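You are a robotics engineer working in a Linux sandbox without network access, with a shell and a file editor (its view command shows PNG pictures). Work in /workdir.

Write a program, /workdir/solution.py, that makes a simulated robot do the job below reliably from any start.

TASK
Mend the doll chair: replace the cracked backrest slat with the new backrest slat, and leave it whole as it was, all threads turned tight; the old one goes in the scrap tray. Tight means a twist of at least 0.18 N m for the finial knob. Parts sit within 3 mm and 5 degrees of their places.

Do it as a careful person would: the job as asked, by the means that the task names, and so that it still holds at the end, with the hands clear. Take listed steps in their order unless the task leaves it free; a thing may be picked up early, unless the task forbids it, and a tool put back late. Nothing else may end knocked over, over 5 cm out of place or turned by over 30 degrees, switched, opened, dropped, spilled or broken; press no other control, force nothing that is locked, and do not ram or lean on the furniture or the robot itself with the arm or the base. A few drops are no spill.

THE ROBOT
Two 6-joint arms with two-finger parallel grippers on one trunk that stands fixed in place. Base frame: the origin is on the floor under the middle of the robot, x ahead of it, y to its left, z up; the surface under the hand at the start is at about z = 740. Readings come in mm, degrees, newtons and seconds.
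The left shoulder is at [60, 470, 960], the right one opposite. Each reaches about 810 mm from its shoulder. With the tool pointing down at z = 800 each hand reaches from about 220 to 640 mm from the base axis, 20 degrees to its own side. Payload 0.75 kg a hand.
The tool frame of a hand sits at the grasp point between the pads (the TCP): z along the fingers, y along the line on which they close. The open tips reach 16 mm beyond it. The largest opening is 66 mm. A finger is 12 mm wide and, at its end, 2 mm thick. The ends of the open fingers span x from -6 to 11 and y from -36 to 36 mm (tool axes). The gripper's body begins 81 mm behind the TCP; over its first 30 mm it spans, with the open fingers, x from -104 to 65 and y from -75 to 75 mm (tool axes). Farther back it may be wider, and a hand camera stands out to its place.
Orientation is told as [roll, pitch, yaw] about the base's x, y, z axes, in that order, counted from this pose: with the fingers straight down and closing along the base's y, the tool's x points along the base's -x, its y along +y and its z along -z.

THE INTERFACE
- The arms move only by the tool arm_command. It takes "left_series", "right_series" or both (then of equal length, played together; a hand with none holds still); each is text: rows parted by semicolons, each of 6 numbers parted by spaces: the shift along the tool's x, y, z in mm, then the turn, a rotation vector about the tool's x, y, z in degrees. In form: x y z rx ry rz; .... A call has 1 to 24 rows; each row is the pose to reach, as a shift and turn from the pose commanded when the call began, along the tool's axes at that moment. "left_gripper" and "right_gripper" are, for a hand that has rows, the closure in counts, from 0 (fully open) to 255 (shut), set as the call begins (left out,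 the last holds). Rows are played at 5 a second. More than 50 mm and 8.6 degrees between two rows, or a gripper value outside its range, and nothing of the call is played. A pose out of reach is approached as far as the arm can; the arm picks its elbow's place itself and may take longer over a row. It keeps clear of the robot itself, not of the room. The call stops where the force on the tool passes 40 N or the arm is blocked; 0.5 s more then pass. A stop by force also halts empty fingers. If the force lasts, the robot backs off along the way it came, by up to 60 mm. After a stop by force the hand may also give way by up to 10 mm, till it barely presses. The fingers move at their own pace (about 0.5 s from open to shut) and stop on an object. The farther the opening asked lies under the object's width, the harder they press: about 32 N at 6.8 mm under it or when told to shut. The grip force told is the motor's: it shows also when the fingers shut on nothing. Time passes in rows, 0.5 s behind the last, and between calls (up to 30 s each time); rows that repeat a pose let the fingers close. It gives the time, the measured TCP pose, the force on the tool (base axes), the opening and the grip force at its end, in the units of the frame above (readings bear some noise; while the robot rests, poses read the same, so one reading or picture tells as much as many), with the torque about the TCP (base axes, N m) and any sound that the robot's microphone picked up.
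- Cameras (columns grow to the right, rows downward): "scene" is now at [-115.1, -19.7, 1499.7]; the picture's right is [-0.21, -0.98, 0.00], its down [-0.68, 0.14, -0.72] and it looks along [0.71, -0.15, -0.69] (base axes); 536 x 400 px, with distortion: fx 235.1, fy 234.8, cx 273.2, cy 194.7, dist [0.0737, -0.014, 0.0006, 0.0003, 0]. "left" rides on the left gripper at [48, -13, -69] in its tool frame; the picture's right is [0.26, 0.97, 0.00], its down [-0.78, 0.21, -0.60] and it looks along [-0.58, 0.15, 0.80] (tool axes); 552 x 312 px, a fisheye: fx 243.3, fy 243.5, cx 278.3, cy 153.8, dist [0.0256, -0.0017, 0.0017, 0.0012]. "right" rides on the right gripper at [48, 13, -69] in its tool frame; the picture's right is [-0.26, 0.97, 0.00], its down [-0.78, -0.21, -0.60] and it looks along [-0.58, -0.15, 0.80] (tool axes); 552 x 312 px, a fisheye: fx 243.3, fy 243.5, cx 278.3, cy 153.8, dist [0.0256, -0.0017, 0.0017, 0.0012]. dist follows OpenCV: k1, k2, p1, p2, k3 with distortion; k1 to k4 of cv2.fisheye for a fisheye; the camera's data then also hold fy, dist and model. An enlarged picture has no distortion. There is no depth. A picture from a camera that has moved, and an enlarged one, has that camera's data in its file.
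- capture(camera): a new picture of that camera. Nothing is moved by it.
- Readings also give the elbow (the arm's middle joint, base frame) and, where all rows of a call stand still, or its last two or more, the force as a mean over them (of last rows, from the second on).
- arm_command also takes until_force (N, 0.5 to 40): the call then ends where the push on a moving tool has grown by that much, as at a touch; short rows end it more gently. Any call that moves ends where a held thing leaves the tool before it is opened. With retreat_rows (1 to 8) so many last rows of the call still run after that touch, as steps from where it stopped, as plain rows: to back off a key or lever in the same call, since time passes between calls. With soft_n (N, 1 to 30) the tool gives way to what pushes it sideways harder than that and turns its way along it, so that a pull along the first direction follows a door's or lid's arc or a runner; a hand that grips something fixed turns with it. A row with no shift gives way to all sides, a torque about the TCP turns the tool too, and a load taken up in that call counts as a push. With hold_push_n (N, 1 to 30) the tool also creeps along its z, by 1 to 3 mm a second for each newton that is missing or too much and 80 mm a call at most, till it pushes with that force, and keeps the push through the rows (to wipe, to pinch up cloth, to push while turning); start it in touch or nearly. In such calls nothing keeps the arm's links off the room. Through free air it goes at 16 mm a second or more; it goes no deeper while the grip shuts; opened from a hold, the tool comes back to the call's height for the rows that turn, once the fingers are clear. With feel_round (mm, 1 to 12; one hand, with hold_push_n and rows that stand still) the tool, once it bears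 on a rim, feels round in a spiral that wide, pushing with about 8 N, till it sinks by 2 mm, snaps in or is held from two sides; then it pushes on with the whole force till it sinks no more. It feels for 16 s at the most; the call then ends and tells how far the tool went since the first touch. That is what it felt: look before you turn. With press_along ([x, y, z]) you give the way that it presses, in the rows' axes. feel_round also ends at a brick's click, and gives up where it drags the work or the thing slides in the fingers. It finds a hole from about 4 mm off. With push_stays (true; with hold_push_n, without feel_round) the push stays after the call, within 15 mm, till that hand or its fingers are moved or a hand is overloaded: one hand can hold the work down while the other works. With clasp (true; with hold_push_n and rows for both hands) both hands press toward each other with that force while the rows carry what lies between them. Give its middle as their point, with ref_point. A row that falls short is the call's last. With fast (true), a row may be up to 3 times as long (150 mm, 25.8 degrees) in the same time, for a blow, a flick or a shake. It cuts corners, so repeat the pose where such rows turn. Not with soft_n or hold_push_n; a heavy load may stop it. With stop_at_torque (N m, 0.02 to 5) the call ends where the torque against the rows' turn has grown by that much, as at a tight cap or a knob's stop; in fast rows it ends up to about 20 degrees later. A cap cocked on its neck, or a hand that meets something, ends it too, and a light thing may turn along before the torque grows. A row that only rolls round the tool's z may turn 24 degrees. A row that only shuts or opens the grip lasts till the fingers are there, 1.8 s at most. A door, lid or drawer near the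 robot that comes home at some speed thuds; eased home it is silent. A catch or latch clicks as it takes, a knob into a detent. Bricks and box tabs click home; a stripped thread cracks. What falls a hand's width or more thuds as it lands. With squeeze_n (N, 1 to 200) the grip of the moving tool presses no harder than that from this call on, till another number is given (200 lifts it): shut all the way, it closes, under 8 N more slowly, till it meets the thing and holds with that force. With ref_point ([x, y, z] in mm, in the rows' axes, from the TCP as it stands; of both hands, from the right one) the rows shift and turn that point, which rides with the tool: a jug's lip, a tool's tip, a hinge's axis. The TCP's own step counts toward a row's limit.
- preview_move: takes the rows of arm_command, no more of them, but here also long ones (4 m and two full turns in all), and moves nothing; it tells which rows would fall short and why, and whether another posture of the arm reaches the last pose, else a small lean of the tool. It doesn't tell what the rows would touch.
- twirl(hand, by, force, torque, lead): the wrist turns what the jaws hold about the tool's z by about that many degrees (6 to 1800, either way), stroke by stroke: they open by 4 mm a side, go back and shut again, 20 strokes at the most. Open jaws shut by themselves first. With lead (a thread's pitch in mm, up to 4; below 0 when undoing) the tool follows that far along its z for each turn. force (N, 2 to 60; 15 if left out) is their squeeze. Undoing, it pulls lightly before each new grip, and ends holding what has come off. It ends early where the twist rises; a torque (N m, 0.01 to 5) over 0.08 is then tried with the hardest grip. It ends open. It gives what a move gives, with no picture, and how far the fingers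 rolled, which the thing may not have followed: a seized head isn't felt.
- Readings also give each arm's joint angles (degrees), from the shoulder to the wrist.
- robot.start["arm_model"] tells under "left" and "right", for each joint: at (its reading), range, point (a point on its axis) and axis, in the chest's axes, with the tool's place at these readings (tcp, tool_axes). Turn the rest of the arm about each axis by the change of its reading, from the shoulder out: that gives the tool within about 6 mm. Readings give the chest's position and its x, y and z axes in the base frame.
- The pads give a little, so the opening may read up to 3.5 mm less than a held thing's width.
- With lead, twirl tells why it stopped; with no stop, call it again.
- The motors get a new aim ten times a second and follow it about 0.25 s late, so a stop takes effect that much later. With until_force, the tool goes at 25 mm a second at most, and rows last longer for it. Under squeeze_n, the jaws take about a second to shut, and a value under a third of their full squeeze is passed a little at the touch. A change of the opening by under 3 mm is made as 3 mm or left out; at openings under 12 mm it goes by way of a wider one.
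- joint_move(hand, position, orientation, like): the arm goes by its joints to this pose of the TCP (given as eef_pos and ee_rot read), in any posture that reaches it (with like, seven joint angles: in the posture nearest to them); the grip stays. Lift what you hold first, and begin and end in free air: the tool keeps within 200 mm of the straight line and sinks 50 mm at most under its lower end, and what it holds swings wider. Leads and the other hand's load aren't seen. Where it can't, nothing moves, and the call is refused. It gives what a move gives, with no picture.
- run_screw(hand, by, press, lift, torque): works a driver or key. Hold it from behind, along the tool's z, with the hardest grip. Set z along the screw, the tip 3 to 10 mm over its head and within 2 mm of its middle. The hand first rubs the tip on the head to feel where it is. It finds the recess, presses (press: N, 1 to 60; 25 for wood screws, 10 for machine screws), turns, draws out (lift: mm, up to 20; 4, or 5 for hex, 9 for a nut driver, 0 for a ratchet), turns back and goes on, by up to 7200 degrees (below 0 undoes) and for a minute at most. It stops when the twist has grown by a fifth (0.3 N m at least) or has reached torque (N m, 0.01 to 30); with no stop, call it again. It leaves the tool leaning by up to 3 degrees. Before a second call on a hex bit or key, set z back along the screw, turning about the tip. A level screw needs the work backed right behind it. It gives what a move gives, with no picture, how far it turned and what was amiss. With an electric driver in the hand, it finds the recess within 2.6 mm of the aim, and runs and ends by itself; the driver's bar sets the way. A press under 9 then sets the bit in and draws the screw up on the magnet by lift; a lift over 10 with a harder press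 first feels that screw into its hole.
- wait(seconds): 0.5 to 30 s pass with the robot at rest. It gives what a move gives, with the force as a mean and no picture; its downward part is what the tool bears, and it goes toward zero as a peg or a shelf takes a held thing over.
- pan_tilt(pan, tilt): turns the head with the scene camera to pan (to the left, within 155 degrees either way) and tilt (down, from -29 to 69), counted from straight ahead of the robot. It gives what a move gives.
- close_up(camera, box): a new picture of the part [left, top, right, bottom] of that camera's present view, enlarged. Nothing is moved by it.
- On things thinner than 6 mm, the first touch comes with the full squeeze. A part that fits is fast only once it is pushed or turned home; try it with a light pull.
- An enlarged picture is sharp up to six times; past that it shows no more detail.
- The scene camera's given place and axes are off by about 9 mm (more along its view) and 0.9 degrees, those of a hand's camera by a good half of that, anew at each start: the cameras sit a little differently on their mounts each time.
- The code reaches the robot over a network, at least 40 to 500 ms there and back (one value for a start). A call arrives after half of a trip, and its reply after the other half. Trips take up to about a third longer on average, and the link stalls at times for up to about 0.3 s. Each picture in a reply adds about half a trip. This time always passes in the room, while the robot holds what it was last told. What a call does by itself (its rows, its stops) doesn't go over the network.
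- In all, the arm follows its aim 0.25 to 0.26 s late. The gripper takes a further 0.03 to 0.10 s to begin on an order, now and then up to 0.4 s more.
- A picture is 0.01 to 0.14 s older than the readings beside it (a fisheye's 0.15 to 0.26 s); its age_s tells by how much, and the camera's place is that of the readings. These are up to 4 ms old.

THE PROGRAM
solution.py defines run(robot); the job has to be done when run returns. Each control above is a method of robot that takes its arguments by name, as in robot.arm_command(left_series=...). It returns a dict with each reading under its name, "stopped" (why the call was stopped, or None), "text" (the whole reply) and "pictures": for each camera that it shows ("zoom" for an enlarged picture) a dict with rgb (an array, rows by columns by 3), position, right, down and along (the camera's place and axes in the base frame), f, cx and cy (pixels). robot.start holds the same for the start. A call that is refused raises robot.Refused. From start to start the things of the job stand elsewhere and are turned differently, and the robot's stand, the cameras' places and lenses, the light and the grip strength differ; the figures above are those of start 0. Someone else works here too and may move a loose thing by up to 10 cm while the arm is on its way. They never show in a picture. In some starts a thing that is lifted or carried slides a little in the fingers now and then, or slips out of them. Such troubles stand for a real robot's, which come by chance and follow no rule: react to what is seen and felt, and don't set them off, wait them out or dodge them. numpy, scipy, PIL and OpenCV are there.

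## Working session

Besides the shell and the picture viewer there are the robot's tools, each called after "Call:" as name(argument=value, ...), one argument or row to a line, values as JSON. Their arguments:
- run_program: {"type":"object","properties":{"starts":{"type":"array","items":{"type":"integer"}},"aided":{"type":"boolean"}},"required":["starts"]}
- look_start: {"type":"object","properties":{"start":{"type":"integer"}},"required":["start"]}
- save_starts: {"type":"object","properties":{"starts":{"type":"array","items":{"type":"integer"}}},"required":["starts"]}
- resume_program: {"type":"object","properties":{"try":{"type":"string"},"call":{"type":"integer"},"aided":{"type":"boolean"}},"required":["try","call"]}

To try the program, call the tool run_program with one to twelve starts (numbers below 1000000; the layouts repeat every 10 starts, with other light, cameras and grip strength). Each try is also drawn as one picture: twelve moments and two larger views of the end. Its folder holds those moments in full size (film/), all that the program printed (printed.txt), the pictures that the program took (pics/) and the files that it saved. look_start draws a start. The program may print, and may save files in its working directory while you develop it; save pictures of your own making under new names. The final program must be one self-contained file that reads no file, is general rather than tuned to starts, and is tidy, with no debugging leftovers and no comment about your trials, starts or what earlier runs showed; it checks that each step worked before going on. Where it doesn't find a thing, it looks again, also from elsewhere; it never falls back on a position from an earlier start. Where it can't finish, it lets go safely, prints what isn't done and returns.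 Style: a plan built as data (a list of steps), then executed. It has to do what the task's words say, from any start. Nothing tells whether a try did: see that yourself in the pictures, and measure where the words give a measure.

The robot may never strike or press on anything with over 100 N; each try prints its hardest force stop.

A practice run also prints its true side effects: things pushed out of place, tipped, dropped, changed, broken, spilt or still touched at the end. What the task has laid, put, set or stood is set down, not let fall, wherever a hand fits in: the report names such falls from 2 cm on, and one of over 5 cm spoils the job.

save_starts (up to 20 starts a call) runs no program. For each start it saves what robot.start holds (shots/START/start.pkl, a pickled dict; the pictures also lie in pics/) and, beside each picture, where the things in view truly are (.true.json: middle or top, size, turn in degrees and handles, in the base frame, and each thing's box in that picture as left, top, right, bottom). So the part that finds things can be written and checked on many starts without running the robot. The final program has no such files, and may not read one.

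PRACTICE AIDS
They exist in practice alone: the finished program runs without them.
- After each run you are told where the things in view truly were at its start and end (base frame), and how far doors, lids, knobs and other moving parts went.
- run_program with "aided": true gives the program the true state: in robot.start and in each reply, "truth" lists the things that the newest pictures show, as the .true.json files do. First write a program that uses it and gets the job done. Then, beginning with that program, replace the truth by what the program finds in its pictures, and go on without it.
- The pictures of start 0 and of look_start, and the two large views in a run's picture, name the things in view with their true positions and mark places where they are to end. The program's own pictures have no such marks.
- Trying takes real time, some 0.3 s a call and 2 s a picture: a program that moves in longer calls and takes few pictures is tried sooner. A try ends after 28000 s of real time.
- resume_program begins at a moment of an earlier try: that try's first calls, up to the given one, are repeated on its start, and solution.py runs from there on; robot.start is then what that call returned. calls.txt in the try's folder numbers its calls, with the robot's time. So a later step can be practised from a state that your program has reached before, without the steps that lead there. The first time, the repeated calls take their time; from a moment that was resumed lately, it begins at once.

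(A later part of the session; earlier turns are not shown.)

```bash
cd /workdir; cat src/30_vision*
```

```text
# ---------------------------------------------------------------- cameras

def given_pose(pic):
    axes = np.array([pic["right"], pic["down"], pic["along"]]).T
    return pose(Rotation.from_matrix(axes).as_matrix(), pic["position"])


def project(pic, X):
    """Pixels of points given in the camera's frame."""
    X = np.asarray(X, float).reshape(-1, 3)
    x, y = (X[:, :2] / np.maximum(X[:, 2:], 1e-3)).T
    k = pic.get("dist")
    if pic.get("model") == "fisheye":
        r = np.hypot(X[:, 0], X[:, 1]) + 1e-9
        t = np.arctan2(r, X[:, 2])
        bent = t * np.polyval([k[3], k[2], k[1], k[0], 1], t * t)
        x, y = X[:, 0] * bent / r, X[:, 1] * bent / r
    elif pic.get("model") == "radial":
        r2 = np.minimum(x * x + y * y, 3.0)
        g = np.polyval([k[4], k[1], k[0], 1], r2)
        x, y = (x * g + 2 * k[2] * x * y + k[3] * (r2 + 2 * x * x),
                y * g + 2 * k[3] * x * y + k[2] * (r2 + 2 * y * y))
    return np.c_[pic["f"] * x + pic["cx"], pic.get("fy", pic["f"]) * y + pic["cy"]]


def rays(pic, uv):
    """Directions, in the camera's frame, of pixels of a picture without fisheye."""
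    uv = np.asarray(uv, float).reshape(-1, 2)
    d = np.c_[(uv - [pic["cx"], pic["cy"]]) / pic["f"], np.ones(len(uv))]
    for _ in range(12):
        d[:, :2] += 0.8 * (uv - project(pic, d)) / pic["f"]
    return unit(d)


def features(pic):
    """Blueness, brightness and redness of each pixel, as logarithms, so that steps do not depend on the light."""
    if "features" not in pic:
        pic["colour"] = pic["rgb"].astype(np.float32)
        log = np.log(cv2.GaussianBlur(pic["colour"], (0, 0), 0.8) + 12)
        pic["features"] = np.dstack([log[..., 2] - log[..., 0], log.mean(2), log[..., 0] - log[..., 1]])
    return pic["features"]


def sample(image, uv):
    uv = uv.astype(np.float32)
    return cv2.remap(image, uv[..., 0], uv[..., 1], cv2.INTER_LINEAR, borderMode=cv2.BORDER_REPLICATE)


# ---------------------------------------------------------------- fitting shapes to pictures
# A scene is a dict: name -> (solids, pose). A view is (picture, camera pose, scene, names to follow).

FINEST = 0.3  # the shapes are true to about so many mm


def cast(scene, origin, dirs):
    """Distance to, kind of and name of the first thing that each ray meets."""
    best = np.full(len(dirs), np.inf)
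    kind = np.where(dirs[:, 2] < -0.35, BOARD, WALL)
    who = np.full(len(dirs), "", object)
    for name, (solids, T) in scene.items():
        o, d = xf(inv(T), origin), dirs @ T[:3, :3]
        for solid in solids:
            slope = d @ solid.planes[:, :3].T
            slope[slope == 0] = 1e-12
            t = -(solid.planes[:, :3] @ o + solid.planes[:, 3]) / slope
            near = np.where(slope < 0, t, -np.inf).max(1)
            far = np.where(slope > 0, t, np.inf).min(1)
            hit = (near < far) & (near > 0) & (near < best)
            best[hit], kind[hit], who[hit] = near[hit], solid.kind, name
    return best, kind, who


def in_view(pic, C, scene, points):
    """Which of the points lie within the picture and behind nothing of the scene."""
    seen = xf(inv(C), points)
    uv = project(pic, seen)
    shown = (seen[:, 2] > 20) & (uv > 0).all(1) & (uv < pic["rgb"].shape[1::-1]).all(1)
    return shown & (cast(scene, C[:3, 3], unit(points - C[:3, 3]))[0] > np.linalg.norm(seen, axis=1) + 3)


def contrast(inside, outside):
    """Weights on the features whose sum rises from the outside of an edge to its inside."""
    w = np.zeros((len(inside), 3))
    wood = (inside == OAK) | (inside == PALE)
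    w[inside == BLUE] = (1.0, 0.0, -0.5)
    w[inside == OAK] = (-0.9, 0.35, 0.0)
    w[inside == PALE] = (-0.3, 0.7, 0.0)
    w[wood & (outside == BLUE)] = (-1.0, 0.3, 0.0)
    w[wood & (outside == RED)] = (0.0, 0.3, -1.0)
    w[(inside == PALE) & ((outside == OAK) | (outside == WALL))] = (1.0, 0.0, -1.0)
    w[(inside == OAK) & ((outside == PALE) | (outside == WALL))] = (-1.0, 0.0, 1.0)
    w[inside == RED] = (0.0, 0.0, 1.0)
    w[inside == DARK] = (0.0, -0.7, 0.0)
    return w


class Outline:
    """The points of a thing's outline that a camera should see, and the edges found for them."""

    def __init__(self, pic, C, scene, name, spacing=5.0):
        solids, T = scene[name]
        self.pic, self.name = pic, name
        eye = xf(inv(T), C[:3, 3])
        far = np.linalg.norm(eye - np.mean([solid.points.mean(0) for solid in solids], axis=0))
        self.grain = max(1.0, FINEST * pic["f"] / far)  # pixels that count as one
        rows = np.vstack([self.along(solid, eye, spacing * self.grain / pic["f"]) for solid in solids if solid.track])
        P, along, out, kind = rows[:, :3], rows[:, 3:6], rows[:, 6:9], rows[:, 9].astype(int)
        reach = np.linalg.norm(P - eye, axis=1)
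        pixel = reach[:, None] / pic["f"]
        _, inside, who = cast(scene, C[:3, 3], unit(xf(T, P - (0.3 + pixel) * out) - C[:3, 3]))
        depth, outside, _ = cast(scene, C[:3, 3], unit(xf(T, P + (1.2 + pixel) * out) - C[:3, 3]))
        seen = inv(C) @ T
        uv = project(pic, xf(seen, P))
        ok = (who == name) & (inside == kind) & (outside != kind) & (depth > reach - 4)
        ok &= (xf(seen, P)[:, 2] > 20) & (uv > 4).all(1) & (uv < np.array(pic["rgb"].shape[1::-1]) - 5).all(1)
        self.P, self.uv, self.weights = P[ok], uv[ok], contrast(kind[ok], outside[ok])
        self.woody = np.isin(kind[ok], (OAK, PALE)) & np.isin(outside[ok], (OAK, PALE, WALL))  # either may be brighter
        self.t = unit(project(pic, xf(seen, self.P + 0.5 * along[ok])) - self.uv)
        self.n = self.t[:, ::-1] * [1, -1]
        self.n *= np.sign(((project(pic, xf(seen, self.P + 0.5 * out[ok])) - self.uv) * self.n).sum(1))[:, None]

    @staticmethod
    def along(solid, eye, spacing):
        """Rows of point, direction, outward normal and kind along the silhouette of one solid."""
        a, b, n1, n2 = solid.edges.transpose(1, 0, 2)
        sil = (((eye - a) * n1).sum(1) > 0) != (((eye - a) * n2).sum(1) > 0)
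        a, b, n1, n2 = a[sil], b[sil], n1[sil], n2[sil]
        length, t, view = np.linalg.norm(b - a, axis=1), unit(b - a), (a + b) / 2 - eye
        across = np.cross(t, view)
        out = unit(across) * np.sign((across * (n1 + n2)).sum(1))[:, None]
        trim = np.minimum(1.5 * solid.bevel, 0.25 * length)
        span = length - 2 * trim
        count = (span * np.linalg.norm(across, axis=1) / (view * view).sum(1) / spacing + 0.5).astype(int)
        e = np.repeat(np.arange(len(a)), count)
        u = (np.arange(len(e)) - np.repeat(np.cumsum(count) - count, count) + 0.5) / count[e]
        first = a + solid.bevel * (out - (n1 + n2) / (1 + (n1 * n2).sum(1))[:, None])
        return np.c_[first[e] + (trim[e] + u * span[e])[:, None] * t[e], t[e], out[e], np.full(len(e), solid.kind)]

    def seek(self, reach):
        """Finds each point's edge within `reach` pixels along its normal, to a fraction of a pixel."""
        R = int(np.ceil(reach * self.grain))
        s = np.arange(-R - 5, R + 5.1)
        grid = self.uv[:, None] + s[None, :, None] * self.n[:, None]
        feat = sum(sample(features(self.pic), grid + k * self.t[:, None]) for k in (-1.5, 0, 1.5)) / 3
        colour = sum(sample(self.pic["colour"], grid + k * self.t[:, None]) for k in (-1.5, -0.5, 0.5, 1.5)) / 4
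        level = (feat * self.weights[:, None]).sum(2)
        step = level[:, 4:-6] - level[:, 6:-4]
        shade = 0.6 * np.abs(feat[:, 4:-6, 1] - feat[:, 6:-4, 1])
        step = np.where(self.woody[:, None], np.maximum(step, 0) + shade, step)
        wide = np.pad(step, ((0, 0), (1, 1)), constant_values=np.inf)
        step = step * ((step >= wide[:, :-2]) & (step >= wide[:, 2:]))
        k = np.argmax(np.minimum(step, 0.3) * (1 - 0.6 * np.abs(s[5:-5]) / R), 1)
        i = np.arange(len(k))
        window = colour[i[:, None], k[:, None] + np.arange(1, 10)]
        change = window[:, 1:3].mean(1) - window[:, 6:8].mean(1)
        slope = np.maximum(((window[:, :-1] - window[:, 1:]) * change[:, None]).sum(2), 0) + 1e-6
        x, at = np.arange(8) - 3.5, np.zeros(len(k))
        for _ in range(3):
            mass = slope ** 2 * np.exp(-0.5 * ((x - at[:, None]) / 1.5) ** 2)
            at = (mass * x).sum(1) / mass.sum(1)
        self.found = self.uv + (s[k + 5] + at)[:, None] * self.n
        self.trust = np.clip((step[i, k] - 0.03) / 0.12, 0, 1) * (np.abs(at) < 2.5)

    def miss(self, C, scene):
        seen = project(self.pic, xf(inv(C) @ scene[self.name][1], self.P))
        return ((seen - self.found) * self.n).sum(1) / self.grain


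class Fit:
    """Finds the parameters x, about 0 within sigma, for which views(x) agree with the pictures' edges."""

    def __init__(self, views, sigma, reaches=(8, 5, 3, 3), x=None, spacing=5.0):
        sigma = np.asarray(sigma, float)
        self.x = np.zeros(len(sigma)) if x is None else np.array(x, float)
        self.information = np.diag(sigma ** -2)
        self.tally = {}
        for reach in reaches:
            lines = [(i, Outline(pic, C, scene, name, spacing))
                     for i, (pic, C, scene, names) in enumerate(views(self.x)) for name in names]
            lines = [(i, line) for i, line in lines if len(line.P)]
            if not lines:
                return
            for _, line in lines:
                line.seek(reach)

            def misses(x):
                now = views(x)
                return np.concatenate([line.miss(*now[i][1:3]) for i, line in lines])

            trust = np.concatenate([line.trust for _, line in lines])
            r = misses(self.x)
            J = np.array([(misses(self.x + d) - r) / 0.01 for d in 0.01 * np.eye(len(sigma))]).T
            step = np.zeros(len(sigma))
            for scale in np.maximum(reach / np.array([1.5, 2, 3, 4, 5]), 0.6):
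                w = trust / (1 + ((r + J @ step) / scale) ** 2) ** 2 / scale ** 2
                self.information = J.T @ (w[:, None] * J) + np.diag(sigma ** -2)
                step = -np.linalg.solve(self.information, J.T @ (w * r) + self.x / sigma ** 2)
            self.x = self.x + step
        now = views(self.x)
        for i, line in lines:
            good = (np.abs(line.miss(*now[i][1:3])) < 1.2) & (line.trust > 0.2)
            self.tally[i, line.name] = np.array([good.sum(), len(good)])

    def agreement(self, name=None):
        """The share of outline points that lie on an edge; 0 where too few of them are in view."""
        good, total = sum((t for (_, n), t in self.tally.items() if name in (None, n)), np.zeros(2))
        return good / total if total >= 12 else 0.0


def slide(pic, C, scene, names, span, rolls=(0,), cells=10):
    """Slides and rolls an outline over the picture, up to span pixels. Returns score, points before and after."""
    lines = [Outline(pic, C, scene, name, 7.0) for name in names]
    uv, n, weights = (np.vstack([getattr(line, a) for line in lines]) for a in ("uv", "n", "weights"))
    best = (-1.0, uv, uv)
    if len(uv) < 8:
        return best
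    cell = span / cells
    blur = max(1, round(cell))
    if ("blurred", blur) not in pic:
        pic["blurred", blur] = cv2.GaussianBlur(features(pic), (0, 0), blur * 0.5)
    feat = pic["blurred", blur]
    share = np.exp(4 * (n @ n.T - 1)).sum(1) ** -0.5  # short ends count nearly as much as long sides
    shifts = np.array(list(product(np.arange(-cells, cells + 1) * cell, repeat=2)))[:, None]
    for roll in rolls:
        R = rz(roll)[:2, :2]
        u, m = (uv - uv.mean(0)) @ R.T + uv.mean(0), n @ R.T * max(1.5, cell)
        rise = sample(feat, u - m + shifts) - sample(feat, u + m + shifts)
        score = np.clip(np.einsum("spk,pk->sp", rise, weights), -0.1, 0.3) @ share / share.sum()
        if score.max() > best[0]:
            best = (score.max(), uv, u + shifts[np.argmax(score)])
    return best


def guesses(pic, C, others, shape, near, radius, turns):
    """Poses within a radius of `near`, and turned from it by one of `turns`, at which the picture may show the
    shape. Only places of its colour are tried. The likeliest come first."""
    first = shape.solids[0]
    low, high = shape.blocks[0]
    mark = np.r_[(low + high)[:2] / 2, high[2]]
    centre, tile = xf(near, mark), np.clip(0.6 * shape.size.max(), 40, 100)
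    count = int(radius / tile + 0.99)
    tiles = centre + np.array([(a, b, 0) for a, b in product(range(-count, count + 1), repeat=2)]) * tile
    inner = np.array([(a, b, 0) for a, b in product(np.linspace(-0.5, 0.5, 9), repeat=2)]) * tile
    spots = (tiles[:, None] + inner).reshape(-1, 3)
    shown = in_view(pic, C, others, spots)
    if not shown.any():
        return []
    level = sample(features(pic), project(pic, xf(inv(C), spots)).reshape(len(tiles), -1, 2)).reshape(-1, 3)
    level = level @ contrast(np.array([first.kind]), np.array([BOARD]))[0]
    likely = (shown & (level > np.percentile(level[shown], 25) + 0.22)).reshape(len(tiles), -1).any(1)
    likely &= np.linalg.norm(tiles - centre, axis=1) < radius + tile / 2
    found = []
    for place in tiles[likely]:
        span = 0.55 * tile * pic["f"] / xf(inv(C), place)[2]
        tries = []
        for turn in turns:
            R = rz(turn) @ near[:3, :3]
            score, before, after = slide(pic, C, {"it": (shape.solids, pose(R, place - R @ mark))}, ["it"], span)
            if score > 0:
                pixel = project(pic, xf(inv(C), place)) + (after - before).mean(0)
                ray = C[:3, :3] @ rays(pic, pixel)[0]
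                tries.append((score, pose(R, C[:3, 3] + ray * (place[2] - C[2, 3]) / ray[2] - R @ mark)))
        found += sorted(tries, key=lambda t: -t[0])[:2]
    return [T for _, T in sorted(found, key=lambda t: -t[0])[:8]]


def orbit(C, v, about):
    """The camera at C, shifted by v[:3] and turned by v[3:6] about a point."""
    return shift(*about) @ se3(v) @ shift(*-np.asarray(about)) @ C


def place_camera(pic, C, scene, names, about, doubt):
    """The camera pose at which the named things look as they do; C may be off by `doubt` degrees."""
    starts = [C]
    if doubt > 1:
        _, before, after = slide(pic, C, scene, names, np.radians(doubt) * pic["f"], np.linspace(-0.7, 0.7, 5) * doubt, 12)
        if len(before) >= 8:
            starts = [C @ pose(Rotation.align_vectors(rays(pic, before), rays(pic, after))[0].as_matrix())]
    best = None
    for reaches in ((12, 8, 5, 3, 3), (22, 16, 12, 8, 5, 3, 3), (6, 5, 4, 3, 3)):
        fit = Fit(lambda x: [(pic, orbit(starts[0], x, about), scene, names)], [25] * 3 + [6] * 3, reaches)
        if best is None or fit.agreement() > best.agreement():
            best = fit
        if best.agreement() > 0.8:
            break
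    return orbit(starts[0], best.x, about), best
```

```bash
cd /workdir; cat src/40_arm* src/50_bench*
```

```text
# ---------------------------------------------------------------- the arms

JOINTS = [0, 1, 3, 4, 5, 6]  # the readings' third joint does not move
STICK = np.array([0.30, 0.50, 0.42, 0.33, 0.15, 0.30])  # how far a command must lead a joint to move it
CREEP = np.array([0.25, 0.40, 0.50, 0.25, 0.05, 0.15])  # how far a slowly moving joint trails its command
SAG = np.array([0.0, -0.25, -0.05, 0.0, -0.1, 0.0])  # the lead that holds a joint against its weight
TRAVEL = TABLE + 320  # at this height of the tool a held part passes over the chair
FAST_ROLL = 23.9


class Trouble(Exception):
    """A step did not work."""


class Arm:
    """One arm. Poses given to it and told by it are true ones: readings corrected by `offsets`."""

    def __init__(self, robot, hand):
        self.robot, self.hand = robot, hand
        model, chest = robot.start["arm_model"][hand], np.array(robot.start["chest position"])
        self.zero, self.limits = np.array(model["at"])[JOINTS], np.array(model["range"])[JOINTS]
        self.points, self.axes = np.array(model["point"])[JOINTS] + chest, unit(np.array(model["axis"])[JOINTS])
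        self.tool = pose(Rotation.from_matrix(np.array(model["tool_axes"]).T).as_matrix(), model["tcp"] + chest)
        self.shoulder = self.points[1]
        self.offsets = self.usual_offsets = np.zeros(6)
        self.lead, self.side = SAG, np.zeros(6)
        self.take(robot.start)
        self.resync()
        self.lens = robot.start["pictures"][hand]
        self.mount = self.given_mount = inv(self.read) @ given_pose(self.lens)

    def chain(self, q):
        """Tool pose, joint axes and points on them at the joint angles q."""
        T, axes, points = EYE, [], []
        for axis, point, angle in zip(self.axes, self.points, q - self.zero):
            axes.append(T[:3, :3] @ axis)
            points.append(xf(T, point))
            R = rot(axis * angle)
            T = T @ pose(R, point - R @ point)
        return T @ self.tool, np.array(axes), np.array(points)

    def solve(self, T, q):
        """Joint angles near q for the tool pose T, and how far they miss it."""
        for _ in range(30):
            F, axes, points = self.chain(q)
            miss = np.r_[T[:3, 3] - F[:3, 3], 3.5 * rotvec(T[:3, :3] @ F[:3, :3].T)]
            if np.abs(miss).max() < 1e-3:
                break
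            J = np.vstack([np.radians(np.cross(axes, F[:3, 3] - points)).T, 3.5 * axes.T])
            step = np.linalg.solve(J.T @ J + 1e-3 * np.eye(6), J.T @ miss)
            q = q + step * min(1.0, 20 / np.abs(step).max())
        return q, np.abs(miss).max()

    def bearing(self, T):
        return np.degrees(np.arctan2(T[1, 3] - self.shoulder[1], T[0, 3] - self.shoulder[0]))

    def angles(self, T, near=None):
        """Joint readings at which the tool is truly at T, near the given ones or else in the usual posture.
        None where T is out of reach."""
        if near is None:
            seed = self.zero.copy()
            seed[0] += wrap(self.bearing(T) - self.bearing(self.tool)) * self.axes[0, 2]
            F, axes, _ = self.chain(seed)
            seed[5] += rotvec(T[:3, :3] @ F[:3, :3].T) @ axes[5]
            q, miss = self.solve(T, seed)
            q[5] = wrap(q[5])
        else:
            q, miss = self.solve(T, near + self.offsets)
        q = q - self.offsets
        inside = (q > self.limits[:, 0] + 2).all() and (q < self.limits[:, 1] - 2).all()
        bent = q[2] > 14 and q[1] > (-24 if near is None else -32)  # no straight elbow, no upper arm leaning far back
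        return q if miss < 0.1 and inside and bent else None

    def reaches(self, *poses):
        return all(self.angles(T) is not None for T in poses)

    def take(self, reply):
        self.reply = reply
        R = Rotation.from_euler("xyz", self.reading("ee_rot"), degrees=True).as_matrix() @ DOWN
        self.read = pose(R, self.reading("eef_pos"))
        self.q = self.solve(self.read, np.array(self.reading("joint angles"))[JOINTS])[0]
        self.pose = self.chain(self.q + self.offsets)[0]

    def reading(self, name):
        return self.reply[f"{self.hand}_{name}"]

    def resync(self):
        """After a stop the robot takes the pose that it reads as the commanded one."""
        self.commanded, self.goal = self.read, self.pose

    def relearn(self, offsets):
        self.offsets = offsets
        self.take(self.reply)
        self.goal = self.pose

    def send(self, rows, opening=None, **options):
        """Commands rows of shifts and turns. Returns why they were stopped, or None."""
        for first in range(0, len(rows), 24):
            back = inv(se3(rows[first - 1])) if first else EYE
            part = [six(back @ se3(row)) if first else row for row in rows[first:first + 24]]
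            options[f"{self.hand}_series"] = "; ".join(" ".join(f"{v:.3f}" for v in row) for row in part)
            if opening is not None:
                options[f"{self.hand}_gripper"] = int(round(255 * (1 - opening / 66)))
            self.take(self.robot.arm_command(**options))
            if self.reply["stopped"]:
                self.resync()
                return self.reply["stopped"]
            self.commanded = self.commanded @ se3(part[-1])
        return None

    def play(self, joint_rows, opening=None):
        why = self.send([six(inv(self.commanded) @ self.chain(q)[0]) for q in joint_rows], opening)
        if why:
            raise Trouble(f"the {self.hand} arm was stopped: {why}")

    def path(self, poses, step, turn):
        """Joint readings along straight lines from the present goal through the poses."""
        A, rows = self.goal, [self.solve(self.goal, self.q + self.offsets)[0] - self.offsets]
        for B in poses:
            far, angle = gap(A, B)
            count = max(1, int(np.ceil(max(far / step, angle / turn))))
            for k in range(1, count + 1):
                rows.append(self.angles(between(A, B, k / count), rows[-1]))
                if rows[-1] is None:
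                    raise Trouble(f"the {self.hand} arm does not reach {np.round(B[:3, 3])}")
            A = B
        return np.array(rows)

    def move(self, *poses, step=40.0, turn=7.2, opening=None):
        """Moves in straight lines, leading each joint by its friction."""
        q = self.path(poses, step, turn)
        rows = list(q[1:] + SAG + STICK * np.clip(np.diff(q, axis=0) / 0.05, -1, 1))
        self.goal, self.lead, self.side = poses[-1], SAG, np.zeros(6)
        self.play(rows + [rows[-1], q[-1] + SAG], opening)

    def settle(self, T, points, within):
        """Brings the tool to rest at T, until the points that ride with it lie that near their places. A joint
        trails by the same amount whenever it creeps up from the same side, so the run-up is repeated with a
        corrected lead. It comes from the side from which the joint will go on when the tool sinks."""
        if gap(self.goal, T)[0] > 15 or gap(self.goal, T)[1] > 2:
            self.move(T, step=15, turn=4)
        target, lower = self.path([T, shift(z=-1) @ T], 100, 20)[-2:]
        side = np.where(lower - target < -0.02, -1.0, 1.0)
        self.lead = self.lead + (side - self.side) * CREEP
        self.goal, self.side = T, side
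        dip = (xf(T, points) - xf(self.chain(target + self.offsets - 1.5 * side)[0], points))[:, 2].max()
        run_up = np.r_[1, np.linspace(1, 0, 8), 0][:, None] * (1.5 * side + max(dip, 0) * (lower - target))
        for k in range(5):
            self.play(target + self.lead - run_up)
            miss = (xf(self.pose, points) - xf(T, points)) * (1, 1, 0.5)
            if np.linalg.norm(miss, axis=1).max() < within:
                break
            self.lead = self.lead + (target - self.q) * (0.9 if k == 0 else 0.6)

    def sink(self, by, step=3.0):
        """Goes on slowly, straight down, with the lead that settling has found."""
        T = shift(z=-by) @ self.goal
        q = self.path([T], step, 1.0)[1:] + self.lead
        self.goal = T
        self.play(list(q) + [q[-1]])

    def ease(self):
        """Takes back the lead, which would make the joints creep on during a long stay."""
        self.lead, self.side = self.lead - self.side * STICK, np.zeros(6)
        self.play(self.path([self.goal], 100, 20)[-1:] + self.lead)

    def grip(self, opening):
        why = self.send(np.zeros((3, 6)), opening)
        if why:
            raise Trouble(f"the {self.hand} hand was stopped: {why}")

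    def roll(self, by, step=FAST_ROLL, wait=0, **options):
        """Turns the wrist's last joint alone, after `wait` still rows. Returns why it was stopped, or None."""
        rolls = [0] * wait + list(np.linspace(0, by, 1 + max(1, int(np.ceil(abs(by) / step))))[1:])
        self.goal = self.goal @ pose(rz(by))
        return self.send([(0, 0, 0, 0, 0, angle) for angle in rolls], **options)

    def overhead(self, T):
        """T raised to the travelling height, and drawn in as far as the arm's reach asks."""
        inward = rz(self.bearing(T)) @ (-1, 0, 0)
        for far in range(0, 200, 15):
            high = shift(*(far * inward + (0, 0, max(0, TRAVEL - T[2, 3])))) @ T
            q = self.angles(high)
            if q is not None and q[2] > 25:
                return high
        raise Trouble(f"the {self.hand} arm does not reach over {np.round(T[:3, 3])}")

    def way_in(self, T):
        """The poses by which the tool comes over T. A level tool gets there upright and then swings down."""
        if not is_level(T):
            return [self.overhead(T)]
        over = shift(z=max(0, TRAVEL - T[2, 3])) @ T
        return [self.overhead(pose(rot(90 * np.cross(T[:3, 2], (0, 0, -1))) @ T[:3, :3], over[:3, 3])), over]

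    def travel(self, T, opening=None):
        """Goes up, across and down to T. The way across is bent as the joints would go, so that the wrist turns
        the way that its range allows."""
        if max(gap(self.goal, T)) < 15:
            return self.move(T, step=15, turn=5, opening=opening)
        if is_level(self.goal):
            self.move(*self.way_in(self.goal)[::-1], step=20, turn=5)
            self.relearn(self.usual_offsets)
        start, (over, *swing) = self.overhead(self.goal), self.way_in(T)
        via = self.chain((self.path([start], 100, 20)[-1] + self.angles(over)) / 2 + self.offsets)[0]
        via[2, 3] = (start[2, 3] + over[2, 3]) / 2
        way = [start] * bool(gap(self.goal, start)[0] > 10) + [via] * bool(max(gap(start, over)) > 60) + [over]
        self.move(*way, step=30 if self.reading("finger_force") > 5 else 40, opening=opening)
        if max(gap(over, T)) > 1:
            self.move(*swing, T, step=30 if gap(over, T)[0] > 100 else 15, turn=5)


# ---------------------------------------------------------------- what stands on the table, and the eyes on it

# How far a thing may be from where it is believed to be, in its own axes (mm and degrees), by what it rests on.
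DOUBT = {"table": (10, 10, 1, 0.4, 0.4, 10), "chair": (2, 2, 5, 1.5, 1.5, 2), "hand": (4, 0.7, 5, 0.2, 6, 1)}
RECOGNISED = 0.6  # share of an outline that must lie on edges in the pictures
CONFIRMED = 0.48  # the same for a thing that is seen where it is expected
CHAIR_CENTRE = np.array([0, -40, 150.0])
BACKREST = np.array(list(product((-95, 95), (-14, 14), (106, 280))))
CELL, CELLS = 10.0, 70  # the map of the table reaches this many cells from the right shoulder


class Thing:
    """A shape that rests `on` the table, the chair or the right hand, at the pose `at` in that frame.
    One that is "lost" is left out of the scene; `at` then tells where to seek it first."""

    def __init__(self, shape, on, at):
        self.shape, self.on, self.at = shape, on, at


class Bench:
    def __init__(self, robot):
        self.robot = robot
        self.left, self.right = Arm(robot, "left"), Arm(robot, "right")
        self.lenses = dict(robot.start["pictures"])
        self.head = given_pose(self.lenses["scene"])
        self.head_fix = self.left_fix = EYE  # from what the head and the left arm read to the right arm's frame
        self.camera_doubt = {"right": (6, 1.5), "left": (3, 0.8), "scene": (10, 0.9)}
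        self.things, self.maps = {}, {}
        self.floor = TABLE

    # ------------------------------------------------------------ where things are

    def where(self, name, trial=None):
        thing = self.things[name]
        at = (trial or {}).get(name, thing.at)
        if thing.on in ("table", "lost"):
            return at
        return (self.right.pose if thing.on == "hand" else self.where("chair", trial)) @ at

    def note(self, name, on, T):
        thing = self.things[name]
        thing.on, thing.at = on, EYE
        thing.at = inv(self.where(name)) @ T

    def standing(self, T, height=0.0):
        return flat(T[0, 3], T[1, 3], yaw_of(T), self.floor + height)

    def resting_on(self, base):
        return [name for name, thing in self.things.items() if thing.on == base]

    def with_riders(self, name):
        return [name] + self.resting_on(name)

    def known(self):
        return [name for name, thing in self.things.items() if thing.on != "lost"]

    def scene(self, trial=None):
        return {name: (self.things[name].shape.solids, self.where(name, trial)) for name in self.known()}

    def hands(self):
        return {arm.hand: (hand_shape(arm.reading("opening")).solids, self.camera(arm.hand) @ inv(arm.mount))
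                for arm in (self.left, self.right)}

    def others(self, name):
        return [other for other in self.known() if other not in self.with_riders(name)]

    def obstacles(self, names, trial=None):
        return [(self.things[name].shape, self.where(name, trial)) for name in names]

    # ------------------------------------------------------------ pictures

    def camera(self, name):
        if name == "scene":
            return self.head_fix @ self.head
        if name == "left":
            return self.left_fix @ self.left.pose @ self.left.mount
        return self.right.pose @ self.right.mount

    def turn_head(self, pan, tilt):
        self.robot.pan_tilt(pan=pan, tilt=tilt)
        self.lenses["scene"] = self.robot.capture(camera="scene")["pictures"]["scene"]
        self.head = given_pose(self.lenses["scene"])

    def shot(self, camera, points, margin=8):
        """An enlarged picture round the points, with the camera's name and pose."""
        lens, C = self.lenses[camera], self.camera(camera)
        height, width = lens["rgb"].shape[:2]
        rim = 0 if camera == "scene" else 65  # the far sides of a fisheye do not enlarge well
        uv = project(lens, xf(inv(C), points))
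        low = np.clip(uv.min(0) - margin, (rim, 0), (width - rim - 41, height - 41))
        high = np.clip(uv.max(0) + margin, low + 40, (width - rim - 1, height - 1))
        reply = self.robot.close_up(camera=camera, box=[int(v) for v in (*low, *high)])
        return camera, reply["pictures"]["zoom"], C

    def fit(self, shots, names, first=None, reaches=(14, 9, 6, 4, 3, 3)):
        """Fits the named things to the pictures. Returns their poses, as `at`, and the fit."""
        start = {name: (first or {}).get(name, self.things[name].at) for name in names}
        about = xf(self.where(names[0], start), self.things[names[0]].shape.middle)
        hands = self.hands()
        sigma = []
        for name in names:
            thing = self.things[name]
            sigma += DOUBT[thing.on][:5] + (10 if thing.shape is KNOB else DOUBT[thing.on][5],)
        sigma += [doubt for camera, _, _ in shots for doubt in np.repeat(self.camera_doubt[camera], 3)]

        def poses(x):
            return {name: start[name] @ orbit(EYE, v, self.things[name].shape.middle)
                    for name, v in zip(names, x.reshape(-1, 6))}

        def views(x):
            scene = {**self.scene(poses(x)), **hands}
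            return [(pic, orbit(C, v, about), scene, names)
                    for (_, pic, C), v in zip(shots, x.reshape(-1, 6)[len(names):])]

        fit = Fit(views, sigma, reaches)
        return poses(fit.x), fit

    def look(self, names, cameras, points, alternatives=(), need=CONFIRMED):
        """Measures the named things anew. If they are not recognised about where they are believed to be, the
        last of them is also tried at the alternatives, which are moves in its own frame. Tells if all were seen."""
        shots = [self.shot(camera, points) for camera in cameras]
        last, middle = self.things[names[-1]].at, self.things[names[-1]].shape.middle
        tries = []
        for move in [np.zeros(6), *alternatives]:
            at, fit = self.fit(shots, names, {names[-1]: last @ orbit(EYE, move, middle)})
            tries.append((min(fit.agreement(name) for name in names), at))
            if tries[-1][0] > RECOGNISED + 0.15:
                break
        agreement, at = max(tries, key=lambda t: t[0])
        if agreement > need:
            for name in names:
                self.things[name].at = at[name]
        return agreement > need

    def seek(self, shot, name, near, radius, turn):
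        """The pose within a radius and a turn of `near` at which a thing agrees best with the picture, and how well."""
        shape, (_, pic, C) = self.things[name].shape, shot
        turn = min(turn, shape.period / 2)
        turns = np.linspace(-turn, turn, 2 * int(np.ceil(turn / 10)) + 1)
        scene = self.scene()
        others = {other: scene[other] for other in self.others(name)}
        standing = {other: scene[other] for other in others if self.things[other].on != "hand"}
        twins = [self.where(other) for other in others if self.things[other].shape.whole is shape.whole]
        best = (0.0, None)
        for guess in guesses(pic, C, others, shape, near, radius, turns):
            pixels = 10 * min(pic["f"] / np.linalg.norm(guess[:3, 3] - C[:3, 3]), 1 / FINEST)
            at, fit = self.fit([shot], [name], {name: guess}, np.r_[np.geomspace(max(pixels, 6), 3, 5), 3])
            T = at[name]
            score = fit.agreement() * min(1.0, in_view(pic, C, standing, xf(T, shape.skin)).mean() / 0.6)
            on_table = not self.maps or self.margin("table", T[None, :3, 3]) > 0
            if score > best[0] and on_table and all(gap(T, twin)[0] > 15 for twin in twins):
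                best = (score, T)
            if best[0] > 0.85:
                break
        return best

    def search(self, shot, name, near, radius, turn=180):
        """Seeks a thing on the table; if it may be turned any way, it may also have fallen over. Tells if it was found."""
        thing = self.things[name]
        best = (RECOGNISED, thing.on, thing.shape, thing.at)
        for shape in sorted(thing.shape.stances, key=lambda s: s is not thing.shape)[:2 if turn == 180 else 1]:
            thing.on, thing.shape = "table", shape
            agreement, at = self.seek(shot, name, near, radius, turn)
            if agreement > best[0]:
                best = (agreement + 0.03, "table", shape, at)
        _, thing.on, thing.shape, thing.at = best
        return best[0] > RECOGNISED

    def darkness(self, shot, name):
        """The share of a slat's front that is much darker than its wood, as a crack is."""
        _, pic, C = shot
        face = xf(self.where(name), list(product(np.linspace(-40, 40, 41), [-6], np.linspace(14, 30, 9))))
        light = sample(features(pic), project(pic, xf(inv(C), face))[None])[0, :, 1]
        return float(np.mean(light < np.percentile(light, 75) - 0.6))

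    # ------------------------------------------------------------ calibration

    def sight_chair(self, camera, doubt):
        """The camera's pose in the chair's frame, from a new picture; None where the chair is not recognised."""
        W = self.where("chair")
        arm = self.left if camera == "left" else self.right
        points = xf(W, np.vstack([CHAIR.corners * (1, 1, 0.45), BACKREST]))
        if camera == "right":
            points = np.vstack([points, xf(arm.pose, list(product((-6, 12), (-36, 36), (2, 18))))])
        _, pic, C = self.shot(camera, points, 2 * doubt)
        scene = {name: (self.things[name].shape.solids, inv(W) @ self.where(name)) for name in self.with_riders("chair")}
        names = [name for name in ("chair", "rail") if name in scene]
        C, fit = place_camera(pic, inv(W) @ C, scene, names, CHAIR_CENTRE, doubt)
        scene["hand"] = (hand_shape(arm.reading("opening")).solids, C @ inv(arm.mount))
        for name in self.resting_on("hand") if arm is self.right else []:
            scene[name] = (self.things[name].shape.solids, C @ inv(arm.mount) @ self.things[name].at)
        C, fit = place_camera(pic, C, scene, names, CHAIR_CENTRE, 0)
        return (pic, C, fit) if fit.agreement() > RECOGNISED + 0.05 else None

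    def calibrate(self, sightings):
        """Finds the right arm's joint offsets, its camera's mount and the chair's place from sightings of the
        chair, each with the joint readings and the opening. The fingertips in the pictures tie the mount down."""
        arm, W = self.right, self.where("chair")

        def weight(information, mm, degrees):
            spread = np.linalg.inv(information) + np.diag(np.repeat([mm, degrees], 3) ** 2)
            return np.linalg.cholesky(np.linalg.inv(spread)).T

        def chair(x):
            return shift(*x[:3]) @ W @ pose(rz(x[3]))

        def misses(x, tips):
            rows = [x / [100, 100, 1, 30, 6, 6, 6, 0.6, 0.6, 0.6, 0.01, 0.6, 0.8, 4, 4, 4]]
            for (_, C, _, q, _), w in zip(sightings, weights):
                camera = inv(chair(x)) @ arm.chain(q + x[10:])[0] @ arm.given_mount @ se3(x[4:10])
                rows.append(w @ six(shift(*-CHAIR_CENTRE) @ camera @ inv(C) @ shift(*CHAIR_CENTRE)))
            return np.concatenate(rows + [w @ (x[4:10] - mount) for mount, w in tips])

        weights = [weight(fit.information, 0.3, 0.08) for _, _, fit, _, _ in sightings]
        x = least_squares(misses, np.zeros(16), loss="soft_l1", args=([],)).x
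        ends = [(pic, {"tips": ([finger(s, opening, length, length == 20) for s in (-1, 1) for length in (20, 40)], EYE)})
                for pic, _, _, _, opening in sightings]
        fit = Fit(lambda v: [(pic, arm.given_mount @ se3(x[4:10] + v), scene, ["tips"]) for pic, scene in ends],
                  [2, 2, 2, 0.4, 0.4, 0.4], (14, 10, 6, 4, 3), spacing=3)
        if fit.agreement() > RECOGNISED:
            tips = [(x[4:10] + fit.x, weight(fit.information / 4, 0.15, 0.05))]
            x = least_squares(misses, x, loss="soft_l1", args=(tips,)).x
        arm.usual_offsets, arm.mount = x[10:], arm.given_mount @ se3(x[4:10])
        arm.relearn(arm.usual_offsets)
        self.camera_doubt["right"] = (0.3, 0.1)
        self.things["chair"].at, self.floor = chair(x), chair(x)[2, 3]

    def calibrate_here(self):
        """Learns how the right arm's readings err in an unusual posture, from one look at the chair."""
        arm, sighting = self.right, self.sight_chair("right", 5)
        if not sighting:
            raise Trouble("the hand's camera does not recognise the chair")
        arm.relearn(arm.solve(self.where("chair") @ sighting[1] @ inv(arm.mount), arm.q + arm.offsets)[0] - arm.q)

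    def align_head(self):
        """Moves the head camera into the right arm's frame."""
        _, pic, C = self.shot("scene", xf(self.where("chair"), np.vstack([CHAIR.corners, BACKREST])), 12)
        scene, about = {**self.scene(), **self.hands()}, xf(self.where("chair"), CHAIR_CENTRE)
        _, before, after = slide(pic, C, scene, ["chair", "rail"], np.radians(3) * pic["f"], (-2, 0, 2), 12)
        aside = np.r_[(before - after).mean(0), 0] * xf(inv(C), about)[2] / pic["f"]
        fit = Fit(lambda x: [(pic, orbit(C, x, about), scene, ["chair", "rail"])], [30, 30, 10, 1, 1, 3],
                  (16, 12, 8, 5, 3, 3), np.r_[C[:3, :3] @ aside, 0, 0, 0])
        if fit.agreement() < RECOGNISED:
            raise Trouble("the head camera does not recognise the chair")
        self.head_fix, self.camera_doubt["scene"] = orbit(EYE, fit.x, about) @ self.head_fix, (2, 0.2)

    # ------------------------------------------------------------ the map of the table

    def map_table(self, pic):
        """Notes for each cell how far the bare table reaches round it, and how far the room for the hand, which
        also has the space in front of the table."""
        C, steps = self.camera("scene"), np.arange(-CELLS, CELLS + 1) * CELL
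        cells = np.array([(x, y, 0) for x in steps for y in steps]) + np.r_[self.right.shoulder[:2], self.floor]
        uv = project(pic, xf(inv(C), cells))
        shown = (uv > 0).all(1) & (uv < pic["rgb"].shape[1::-1]).all(1)
        hidden = np.isfinite(cast(self.scene(), C[:3, 3], unit(cells - C[:3, 3]))[0])
        feat = sample(features(pic), uv[None])[0]
        apart = np.min([np.linalg.norm(cells - self.where(name)[:3, 3], axis=1) for name in self.resting_on("table")], 0)
        change = feat - np.median(feat[shown & ~hidden & (apart < 150)], axis=0)
        bare = shown & (change > (-0.2, -0.9, -0.1)).all(1) & (change < (0.17, 0.35, 0.15)).all(1)
        grid, kernel = (len(steps), len(steps)), np.ones((3, 3), np.uint8)
        table = bare.reshape(grid).astype(np.uint8) | cv2.dilate(hidden.reshape(grid).astype(np.uint8), kernel)
        _, labels = cv2.connectedComponents(cv2.morphologyEx(table, cv2.MORPH_OPEN, kernel), connectivity=4)
        table = (labels == labels.flat[np.argmin(apart)]).astype(np.uint8)
        table = cv2.morphologyEx(table, cv2.MORPH_CLOSE, kernel)
        room = np.maximum.accumulate(table[::-1], axis=0)[::-1].copy()
        self.maps = {name: CELL * (cv2.distanceTransform(mask, cv2.DIST_L2, 5) - cv2.distanceTransform(1 - mask, cv2.DIST_L2, 5))
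                     for name, mask in (("table", table), ("room", room))}

    def margin(self, which, points):
        """How far the points lie within the "table" or the "room"."""
        cell = (points[:, :2] - self.right.shoulder[:2]) / CELL + CELLS
        return float(sample(self.maps[which], cell[None, :, ::-1]).min()) - CELL / 2
```

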